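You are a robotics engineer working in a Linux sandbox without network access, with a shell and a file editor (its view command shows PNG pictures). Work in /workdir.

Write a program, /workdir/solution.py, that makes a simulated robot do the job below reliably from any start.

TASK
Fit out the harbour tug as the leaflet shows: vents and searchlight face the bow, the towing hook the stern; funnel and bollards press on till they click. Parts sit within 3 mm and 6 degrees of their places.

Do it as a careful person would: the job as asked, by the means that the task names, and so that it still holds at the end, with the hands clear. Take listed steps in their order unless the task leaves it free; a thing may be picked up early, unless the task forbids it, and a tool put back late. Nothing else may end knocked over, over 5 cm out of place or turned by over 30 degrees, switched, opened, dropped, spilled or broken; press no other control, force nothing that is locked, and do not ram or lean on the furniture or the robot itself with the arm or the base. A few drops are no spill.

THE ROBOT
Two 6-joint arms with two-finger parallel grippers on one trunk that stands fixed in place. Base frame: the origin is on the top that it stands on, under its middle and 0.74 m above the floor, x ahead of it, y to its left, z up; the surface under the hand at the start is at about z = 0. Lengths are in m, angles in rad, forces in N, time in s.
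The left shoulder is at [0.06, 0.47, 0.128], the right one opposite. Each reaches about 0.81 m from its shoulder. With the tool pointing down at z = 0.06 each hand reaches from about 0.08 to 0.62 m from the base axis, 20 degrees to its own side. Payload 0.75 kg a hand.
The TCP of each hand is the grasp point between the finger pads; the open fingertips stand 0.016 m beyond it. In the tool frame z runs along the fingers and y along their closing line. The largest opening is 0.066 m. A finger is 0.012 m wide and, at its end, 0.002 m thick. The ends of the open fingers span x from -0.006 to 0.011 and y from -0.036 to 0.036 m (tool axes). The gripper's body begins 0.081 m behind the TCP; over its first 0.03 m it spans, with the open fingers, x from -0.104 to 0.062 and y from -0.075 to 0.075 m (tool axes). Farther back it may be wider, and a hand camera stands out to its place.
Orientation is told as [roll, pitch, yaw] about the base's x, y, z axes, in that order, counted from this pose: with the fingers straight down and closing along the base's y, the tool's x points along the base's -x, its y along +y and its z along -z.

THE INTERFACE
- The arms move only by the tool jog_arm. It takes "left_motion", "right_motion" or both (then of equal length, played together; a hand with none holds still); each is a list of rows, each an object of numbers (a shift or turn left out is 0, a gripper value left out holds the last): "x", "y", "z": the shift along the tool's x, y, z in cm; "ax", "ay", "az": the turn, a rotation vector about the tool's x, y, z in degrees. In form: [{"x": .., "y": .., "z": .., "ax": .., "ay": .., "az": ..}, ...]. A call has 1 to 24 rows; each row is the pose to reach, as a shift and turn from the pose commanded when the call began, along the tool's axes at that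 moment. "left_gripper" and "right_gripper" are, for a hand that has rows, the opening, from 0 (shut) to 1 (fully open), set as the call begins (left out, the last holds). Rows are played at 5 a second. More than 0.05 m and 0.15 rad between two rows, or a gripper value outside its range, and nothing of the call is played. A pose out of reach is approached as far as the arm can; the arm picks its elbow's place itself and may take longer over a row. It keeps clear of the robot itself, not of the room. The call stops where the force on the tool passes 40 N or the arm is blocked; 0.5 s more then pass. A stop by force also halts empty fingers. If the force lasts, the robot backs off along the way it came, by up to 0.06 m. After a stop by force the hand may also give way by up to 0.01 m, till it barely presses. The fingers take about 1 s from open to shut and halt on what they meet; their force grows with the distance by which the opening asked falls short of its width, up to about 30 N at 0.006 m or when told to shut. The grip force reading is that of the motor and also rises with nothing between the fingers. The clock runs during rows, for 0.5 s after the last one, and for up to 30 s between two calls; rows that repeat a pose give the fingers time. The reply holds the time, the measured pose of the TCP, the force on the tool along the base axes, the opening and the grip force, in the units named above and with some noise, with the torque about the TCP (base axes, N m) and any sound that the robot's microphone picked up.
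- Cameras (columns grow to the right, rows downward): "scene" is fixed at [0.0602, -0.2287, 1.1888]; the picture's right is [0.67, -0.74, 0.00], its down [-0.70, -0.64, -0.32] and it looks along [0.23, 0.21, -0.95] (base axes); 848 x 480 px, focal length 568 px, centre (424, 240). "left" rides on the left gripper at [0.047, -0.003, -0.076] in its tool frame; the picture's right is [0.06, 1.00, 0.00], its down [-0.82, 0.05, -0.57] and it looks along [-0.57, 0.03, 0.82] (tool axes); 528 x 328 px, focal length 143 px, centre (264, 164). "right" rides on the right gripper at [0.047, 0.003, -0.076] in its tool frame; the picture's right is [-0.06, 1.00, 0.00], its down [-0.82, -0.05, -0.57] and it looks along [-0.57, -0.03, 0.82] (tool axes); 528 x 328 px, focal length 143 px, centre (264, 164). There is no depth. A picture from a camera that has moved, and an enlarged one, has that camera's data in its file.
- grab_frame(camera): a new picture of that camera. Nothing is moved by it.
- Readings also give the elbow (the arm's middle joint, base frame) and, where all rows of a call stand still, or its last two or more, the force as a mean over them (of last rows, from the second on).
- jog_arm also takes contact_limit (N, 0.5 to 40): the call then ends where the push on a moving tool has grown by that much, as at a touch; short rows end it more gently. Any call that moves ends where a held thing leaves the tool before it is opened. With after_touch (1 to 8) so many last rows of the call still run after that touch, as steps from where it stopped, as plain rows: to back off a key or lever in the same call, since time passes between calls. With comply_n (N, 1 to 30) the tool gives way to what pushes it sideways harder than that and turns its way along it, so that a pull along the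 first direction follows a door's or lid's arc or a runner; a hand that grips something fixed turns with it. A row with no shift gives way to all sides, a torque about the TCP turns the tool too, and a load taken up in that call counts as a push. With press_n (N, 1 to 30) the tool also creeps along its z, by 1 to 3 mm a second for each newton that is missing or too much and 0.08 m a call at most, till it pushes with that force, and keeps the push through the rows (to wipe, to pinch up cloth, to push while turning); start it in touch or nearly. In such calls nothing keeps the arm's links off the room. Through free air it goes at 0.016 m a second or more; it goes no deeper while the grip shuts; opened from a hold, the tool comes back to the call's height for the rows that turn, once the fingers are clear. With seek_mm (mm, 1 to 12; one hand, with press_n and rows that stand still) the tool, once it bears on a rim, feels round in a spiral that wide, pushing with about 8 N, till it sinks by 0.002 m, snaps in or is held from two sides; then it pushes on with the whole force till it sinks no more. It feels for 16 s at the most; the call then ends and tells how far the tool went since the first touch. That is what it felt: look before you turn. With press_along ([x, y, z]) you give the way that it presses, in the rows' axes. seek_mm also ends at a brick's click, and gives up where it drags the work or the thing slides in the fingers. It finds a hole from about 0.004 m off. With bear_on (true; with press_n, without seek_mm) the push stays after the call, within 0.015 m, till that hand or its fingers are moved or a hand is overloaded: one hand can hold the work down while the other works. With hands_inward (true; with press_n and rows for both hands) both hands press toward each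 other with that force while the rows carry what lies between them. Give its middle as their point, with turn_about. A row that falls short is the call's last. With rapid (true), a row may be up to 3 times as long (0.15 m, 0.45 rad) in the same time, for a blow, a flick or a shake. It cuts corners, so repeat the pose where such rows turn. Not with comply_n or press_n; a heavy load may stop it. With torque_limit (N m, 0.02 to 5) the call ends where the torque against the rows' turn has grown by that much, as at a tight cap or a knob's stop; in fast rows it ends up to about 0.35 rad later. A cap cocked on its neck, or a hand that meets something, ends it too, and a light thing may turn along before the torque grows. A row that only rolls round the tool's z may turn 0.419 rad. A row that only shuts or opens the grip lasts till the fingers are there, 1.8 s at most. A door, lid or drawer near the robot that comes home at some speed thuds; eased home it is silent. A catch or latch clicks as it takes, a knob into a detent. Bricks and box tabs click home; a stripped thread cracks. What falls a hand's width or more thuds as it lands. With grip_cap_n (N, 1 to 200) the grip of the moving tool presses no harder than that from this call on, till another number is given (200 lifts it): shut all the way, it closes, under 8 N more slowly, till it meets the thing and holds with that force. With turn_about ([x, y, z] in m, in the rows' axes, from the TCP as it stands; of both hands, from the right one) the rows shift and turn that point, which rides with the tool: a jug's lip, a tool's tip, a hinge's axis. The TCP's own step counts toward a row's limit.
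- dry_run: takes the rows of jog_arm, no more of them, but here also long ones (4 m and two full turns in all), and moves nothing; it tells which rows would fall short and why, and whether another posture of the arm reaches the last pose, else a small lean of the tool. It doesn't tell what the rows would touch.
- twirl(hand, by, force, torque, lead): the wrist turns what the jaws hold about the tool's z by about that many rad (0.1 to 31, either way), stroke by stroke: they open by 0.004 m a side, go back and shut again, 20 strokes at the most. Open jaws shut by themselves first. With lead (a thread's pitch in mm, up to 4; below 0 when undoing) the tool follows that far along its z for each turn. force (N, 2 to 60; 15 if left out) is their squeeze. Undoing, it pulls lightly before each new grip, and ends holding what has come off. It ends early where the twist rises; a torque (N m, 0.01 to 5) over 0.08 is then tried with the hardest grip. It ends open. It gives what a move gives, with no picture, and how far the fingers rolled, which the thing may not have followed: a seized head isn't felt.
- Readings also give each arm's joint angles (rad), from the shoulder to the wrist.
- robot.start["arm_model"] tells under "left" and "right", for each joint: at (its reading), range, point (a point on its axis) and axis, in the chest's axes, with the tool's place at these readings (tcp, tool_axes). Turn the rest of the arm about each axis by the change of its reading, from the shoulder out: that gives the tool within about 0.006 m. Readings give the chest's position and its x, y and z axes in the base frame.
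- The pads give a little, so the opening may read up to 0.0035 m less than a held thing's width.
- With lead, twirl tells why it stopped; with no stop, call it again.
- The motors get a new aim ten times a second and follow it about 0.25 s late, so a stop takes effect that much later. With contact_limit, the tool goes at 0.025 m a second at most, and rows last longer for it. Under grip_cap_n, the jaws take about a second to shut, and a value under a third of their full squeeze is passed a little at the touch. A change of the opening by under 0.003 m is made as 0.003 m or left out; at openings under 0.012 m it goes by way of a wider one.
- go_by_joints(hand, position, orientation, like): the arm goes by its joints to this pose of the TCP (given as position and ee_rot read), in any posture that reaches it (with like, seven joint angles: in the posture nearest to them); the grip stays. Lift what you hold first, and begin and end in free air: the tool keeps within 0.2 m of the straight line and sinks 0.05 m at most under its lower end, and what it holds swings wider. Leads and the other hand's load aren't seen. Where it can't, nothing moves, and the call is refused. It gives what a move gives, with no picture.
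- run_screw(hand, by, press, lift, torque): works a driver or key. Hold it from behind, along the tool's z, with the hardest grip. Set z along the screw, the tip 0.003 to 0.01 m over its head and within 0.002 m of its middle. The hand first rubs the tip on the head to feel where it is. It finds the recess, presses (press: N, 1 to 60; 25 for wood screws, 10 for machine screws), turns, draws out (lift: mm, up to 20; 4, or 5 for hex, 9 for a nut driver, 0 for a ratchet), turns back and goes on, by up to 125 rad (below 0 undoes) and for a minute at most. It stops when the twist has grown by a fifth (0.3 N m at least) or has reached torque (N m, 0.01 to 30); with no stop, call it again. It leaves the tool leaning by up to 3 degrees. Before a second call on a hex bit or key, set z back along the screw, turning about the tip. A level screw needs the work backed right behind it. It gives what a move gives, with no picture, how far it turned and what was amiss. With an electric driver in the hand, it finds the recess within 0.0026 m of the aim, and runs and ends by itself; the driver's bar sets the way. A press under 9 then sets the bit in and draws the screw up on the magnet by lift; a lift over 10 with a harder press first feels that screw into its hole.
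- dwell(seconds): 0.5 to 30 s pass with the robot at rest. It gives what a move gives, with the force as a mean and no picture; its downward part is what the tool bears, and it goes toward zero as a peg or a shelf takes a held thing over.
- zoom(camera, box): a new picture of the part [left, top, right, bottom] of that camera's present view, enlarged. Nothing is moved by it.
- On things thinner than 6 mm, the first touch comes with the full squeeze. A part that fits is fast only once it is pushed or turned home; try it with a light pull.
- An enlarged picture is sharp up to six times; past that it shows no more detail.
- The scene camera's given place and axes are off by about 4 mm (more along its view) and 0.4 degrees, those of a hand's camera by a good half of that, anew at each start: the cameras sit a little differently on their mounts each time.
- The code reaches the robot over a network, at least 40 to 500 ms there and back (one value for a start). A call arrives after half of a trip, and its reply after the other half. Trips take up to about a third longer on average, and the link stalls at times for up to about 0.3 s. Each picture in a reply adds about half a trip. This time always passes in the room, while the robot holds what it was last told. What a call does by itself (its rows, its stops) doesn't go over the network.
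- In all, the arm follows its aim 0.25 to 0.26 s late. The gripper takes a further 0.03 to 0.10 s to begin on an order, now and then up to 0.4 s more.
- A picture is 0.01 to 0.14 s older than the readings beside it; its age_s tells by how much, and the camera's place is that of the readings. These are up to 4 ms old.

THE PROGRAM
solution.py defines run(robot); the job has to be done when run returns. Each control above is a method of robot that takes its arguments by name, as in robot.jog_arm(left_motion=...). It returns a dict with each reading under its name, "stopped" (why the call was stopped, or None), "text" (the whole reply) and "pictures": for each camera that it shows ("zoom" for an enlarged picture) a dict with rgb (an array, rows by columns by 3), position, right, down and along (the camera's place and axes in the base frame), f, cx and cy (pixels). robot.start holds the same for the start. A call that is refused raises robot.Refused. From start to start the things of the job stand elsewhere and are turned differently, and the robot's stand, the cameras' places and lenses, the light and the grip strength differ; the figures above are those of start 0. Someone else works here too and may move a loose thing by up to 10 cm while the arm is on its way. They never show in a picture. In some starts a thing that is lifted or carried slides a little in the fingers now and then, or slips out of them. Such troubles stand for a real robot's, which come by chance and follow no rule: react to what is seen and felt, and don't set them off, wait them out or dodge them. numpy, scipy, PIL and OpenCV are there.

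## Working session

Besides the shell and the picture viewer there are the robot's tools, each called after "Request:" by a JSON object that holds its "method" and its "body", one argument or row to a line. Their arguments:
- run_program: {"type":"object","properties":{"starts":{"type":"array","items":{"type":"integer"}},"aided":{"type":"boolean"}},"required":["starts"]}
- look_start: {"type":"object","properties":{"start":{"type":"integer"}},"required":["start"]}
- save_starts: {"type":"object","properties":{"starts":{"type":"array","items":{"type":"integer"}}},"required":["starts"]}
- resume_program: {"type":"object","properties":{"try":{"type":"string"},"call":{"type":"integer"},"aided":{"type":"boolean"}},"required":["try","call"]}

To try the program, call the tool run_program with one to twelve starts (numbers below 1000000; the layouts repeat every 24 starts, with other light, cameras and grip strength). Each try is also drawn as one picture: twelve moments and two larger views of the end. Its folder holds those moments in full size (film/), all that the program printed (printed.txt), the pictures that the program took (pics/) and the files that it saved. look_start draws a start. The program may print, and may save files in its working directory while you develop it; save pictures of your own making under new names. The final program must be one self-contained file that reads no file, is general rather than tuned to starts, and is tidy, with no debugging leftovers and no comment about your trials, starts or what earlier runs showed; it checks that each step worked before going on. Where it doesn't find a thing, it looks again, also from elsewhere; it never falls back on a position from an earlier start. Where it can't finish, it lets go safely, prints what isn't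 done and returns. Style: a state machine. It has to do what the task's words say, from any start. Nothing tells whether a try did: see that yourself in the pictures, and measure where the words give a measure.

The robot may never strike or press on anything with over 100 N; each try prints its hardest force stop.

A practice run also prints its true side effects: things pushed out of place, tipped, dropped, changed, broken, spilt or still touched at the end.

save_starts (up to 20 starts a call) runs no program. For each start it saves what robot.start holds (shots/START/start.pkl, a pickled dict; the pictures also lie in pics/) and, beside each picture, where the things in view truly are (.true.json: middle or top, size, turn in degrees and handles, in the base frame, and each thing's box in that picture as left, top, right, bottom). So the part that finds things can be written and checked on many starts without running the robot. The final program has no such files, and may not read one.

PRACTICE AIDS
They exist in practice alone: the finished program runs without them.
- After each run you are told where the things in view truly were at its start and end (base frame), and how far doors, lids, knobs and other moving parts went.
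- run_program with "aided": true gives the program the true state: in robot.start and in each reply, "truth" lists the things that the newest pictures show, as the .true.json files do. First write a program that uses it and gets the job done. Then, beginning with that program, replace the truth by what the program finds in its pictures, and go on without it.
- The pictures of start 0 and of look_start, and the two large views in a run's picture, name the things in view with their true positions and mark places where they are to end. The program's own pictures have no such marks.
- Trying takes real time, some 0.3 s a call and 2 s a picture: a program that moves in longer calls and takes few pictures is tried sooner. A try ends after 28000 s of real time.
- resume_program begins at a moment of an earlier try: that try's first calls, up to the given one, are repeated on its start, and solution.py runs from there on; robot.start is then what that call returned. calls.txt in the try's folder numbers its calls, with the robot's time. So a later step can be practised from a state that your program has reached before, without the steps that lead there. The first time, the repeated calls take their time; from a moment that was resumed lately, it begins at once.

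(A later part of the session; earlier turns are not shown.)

View /workdir/t_end2.png

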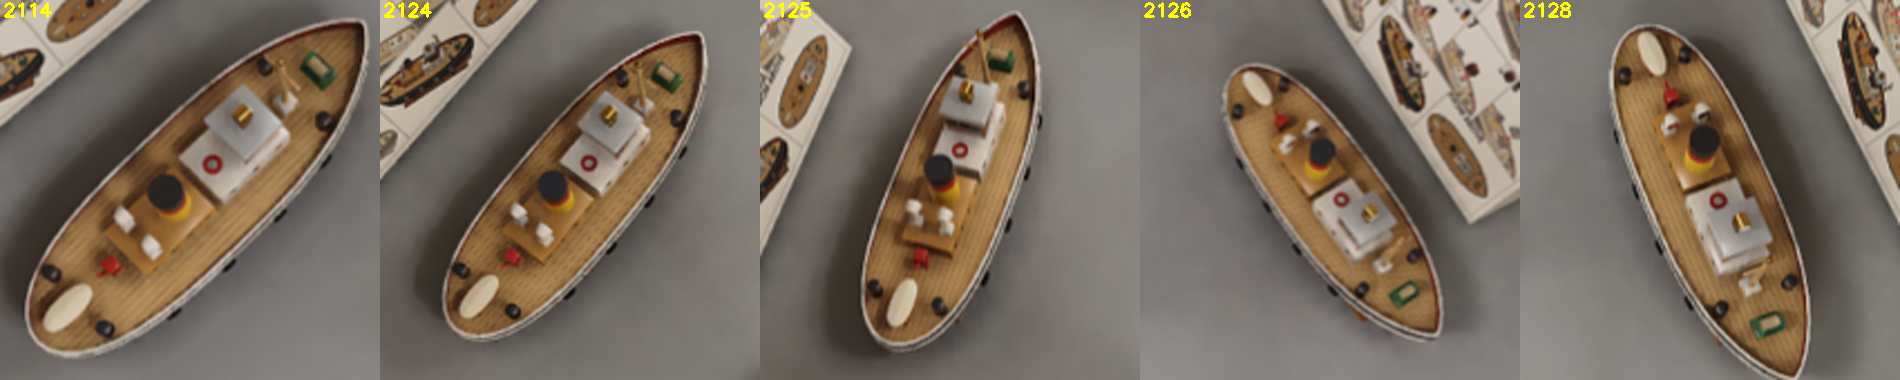

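View /workdir/t_bays.png

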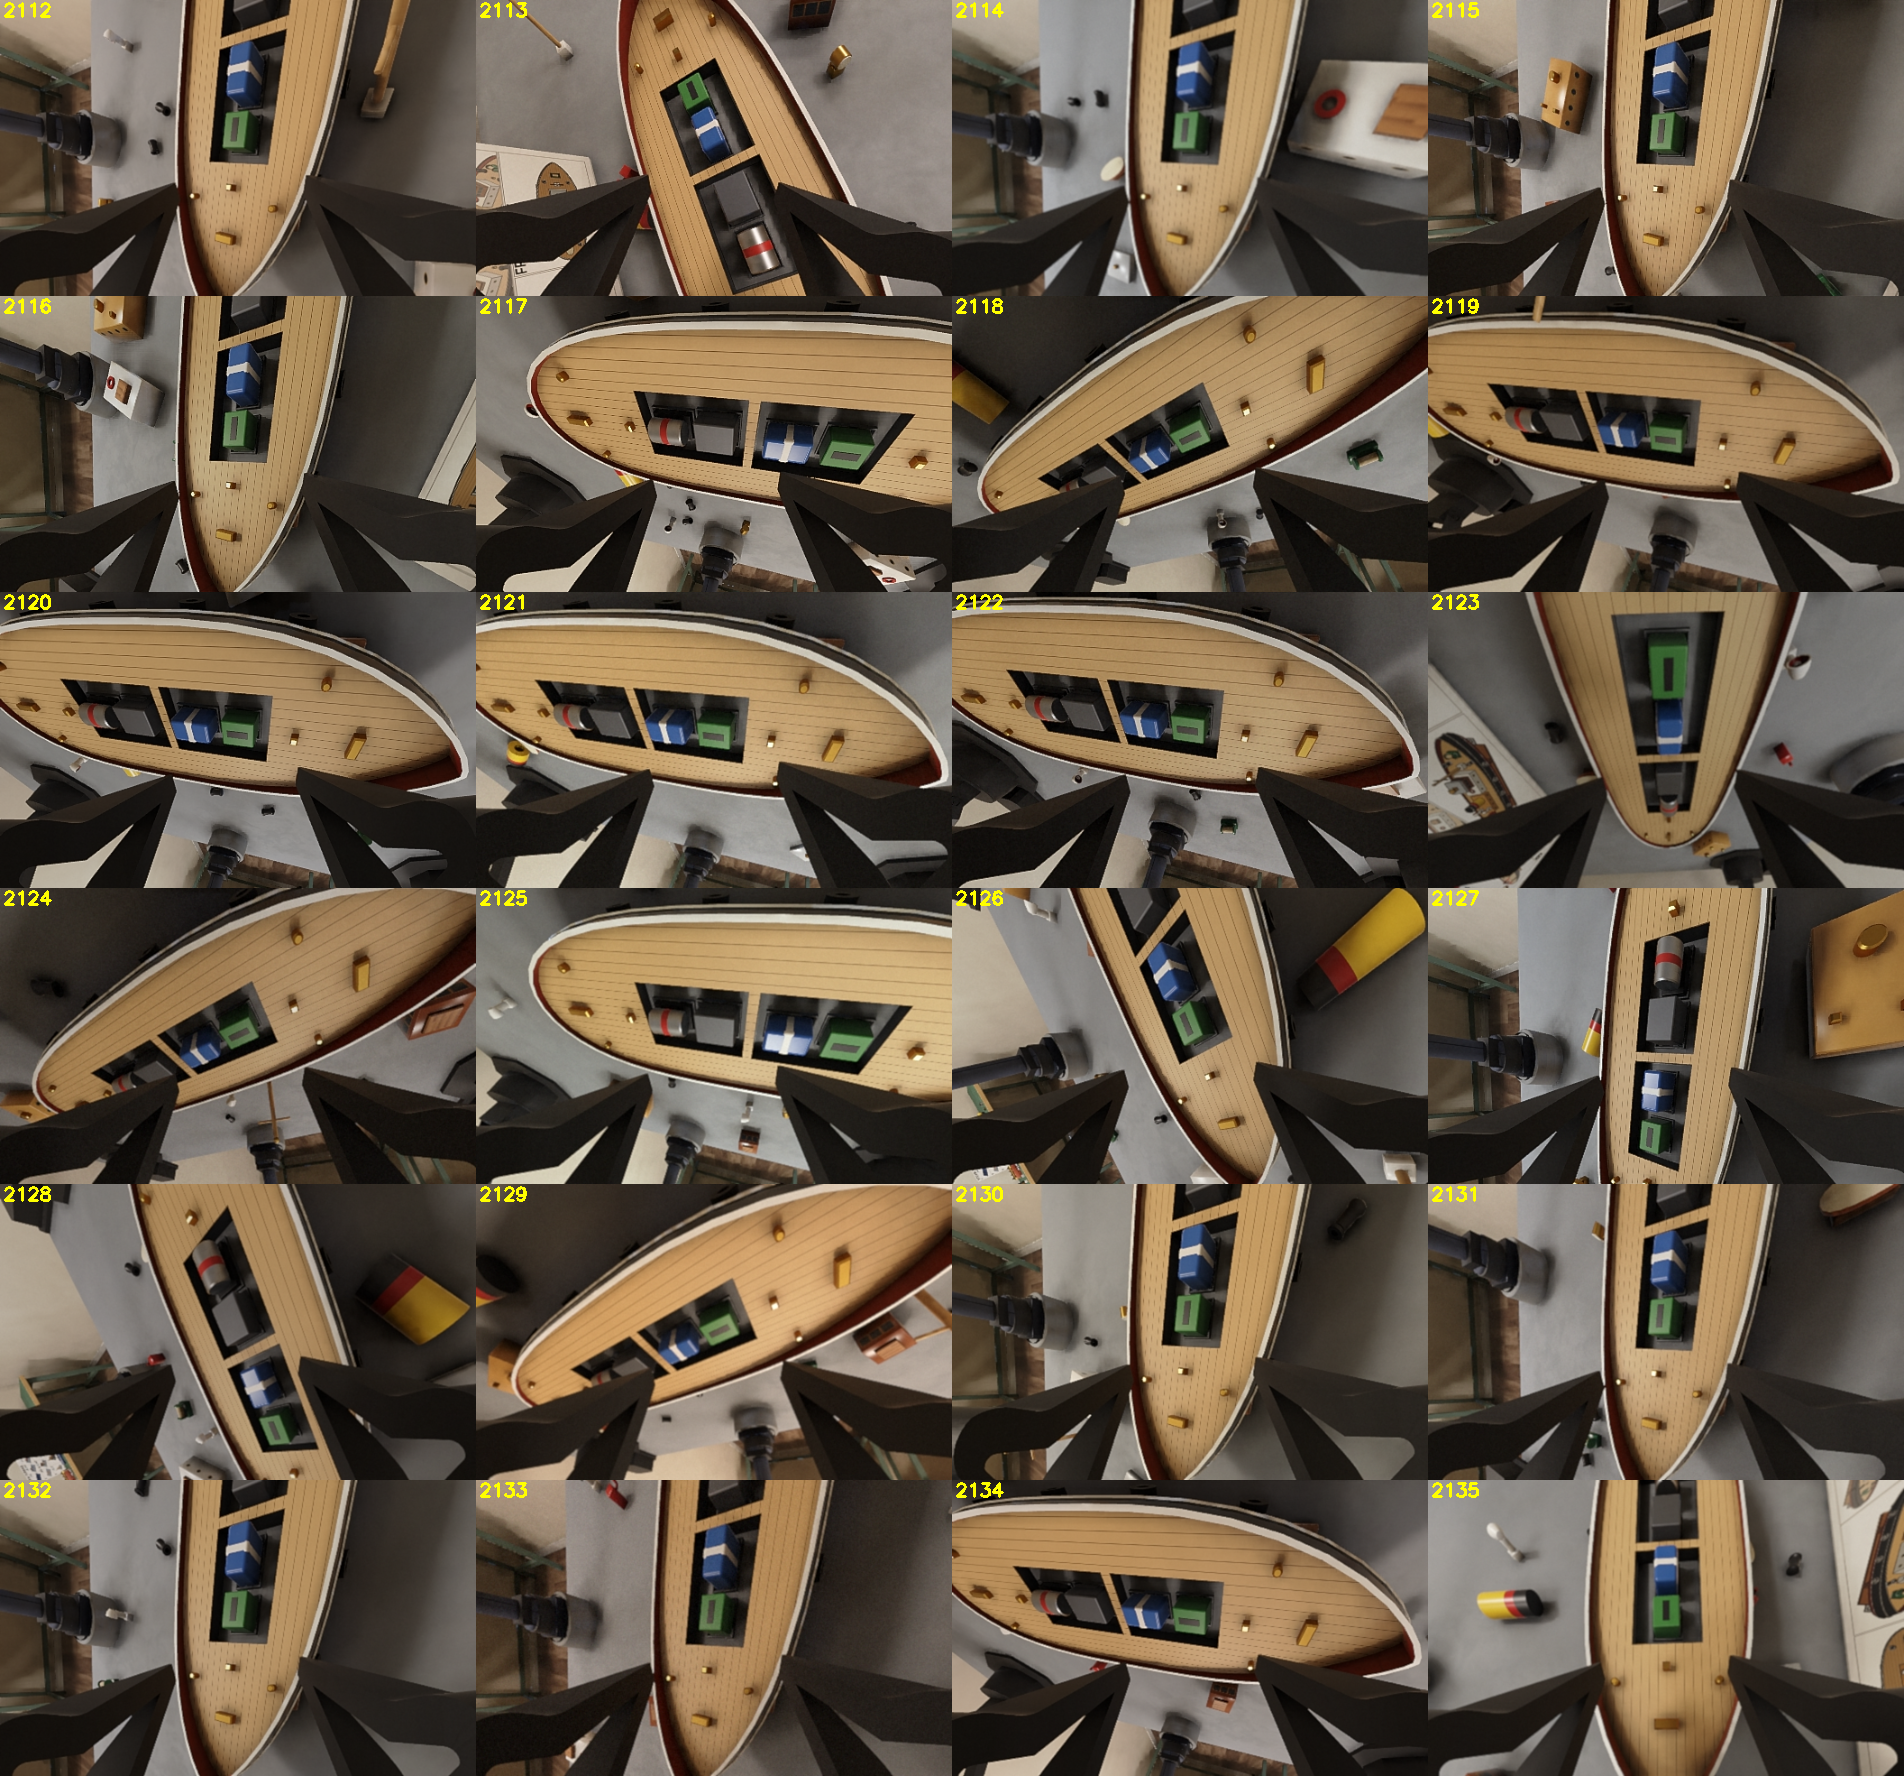

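View /workdir/t_slips.png

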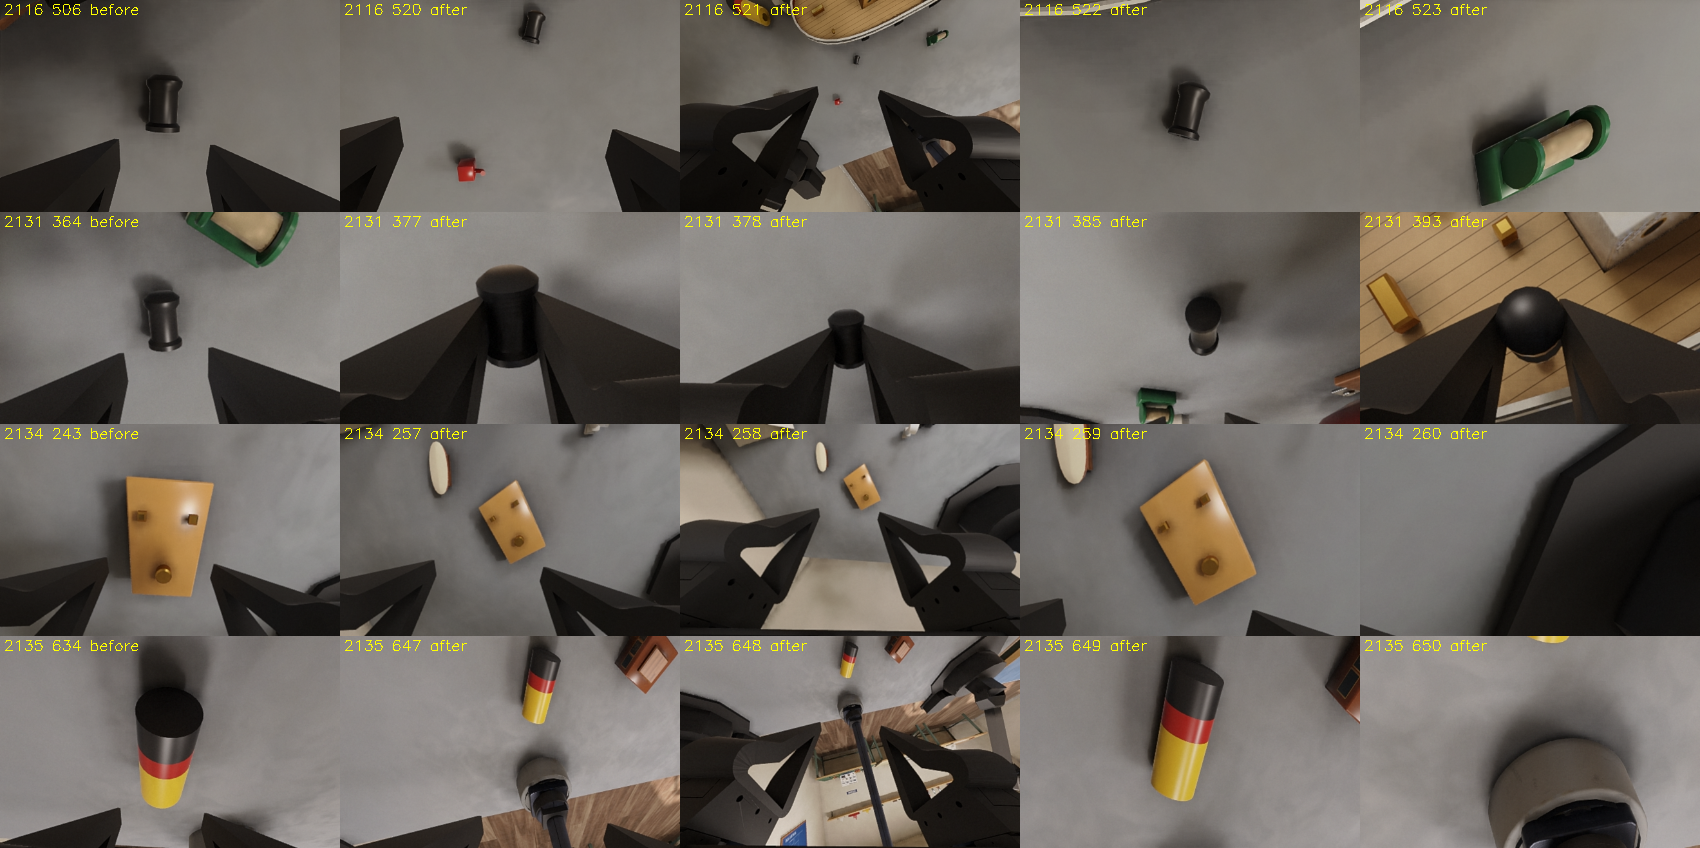

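```bash
cd /workdir && cmp solution.py /tmp/solution_067.py && echo identical && python3 -m py_compile solution.py && echo compiles && wc -l solution.py && grep -nE "open\(|np\.load|pickle|imread|imwrite|\"truth\"|'truth'" solution.py | head; ls -d /workdir/*/ | tail -20
```

```text
identical
compiles
3254 solution.py
/workdir/__pycache__/
/workdir/dev/
/workdir/pics/
/workdir/runs/
/workdir/shots/
/workdir/src/
/workdir/start0/
```

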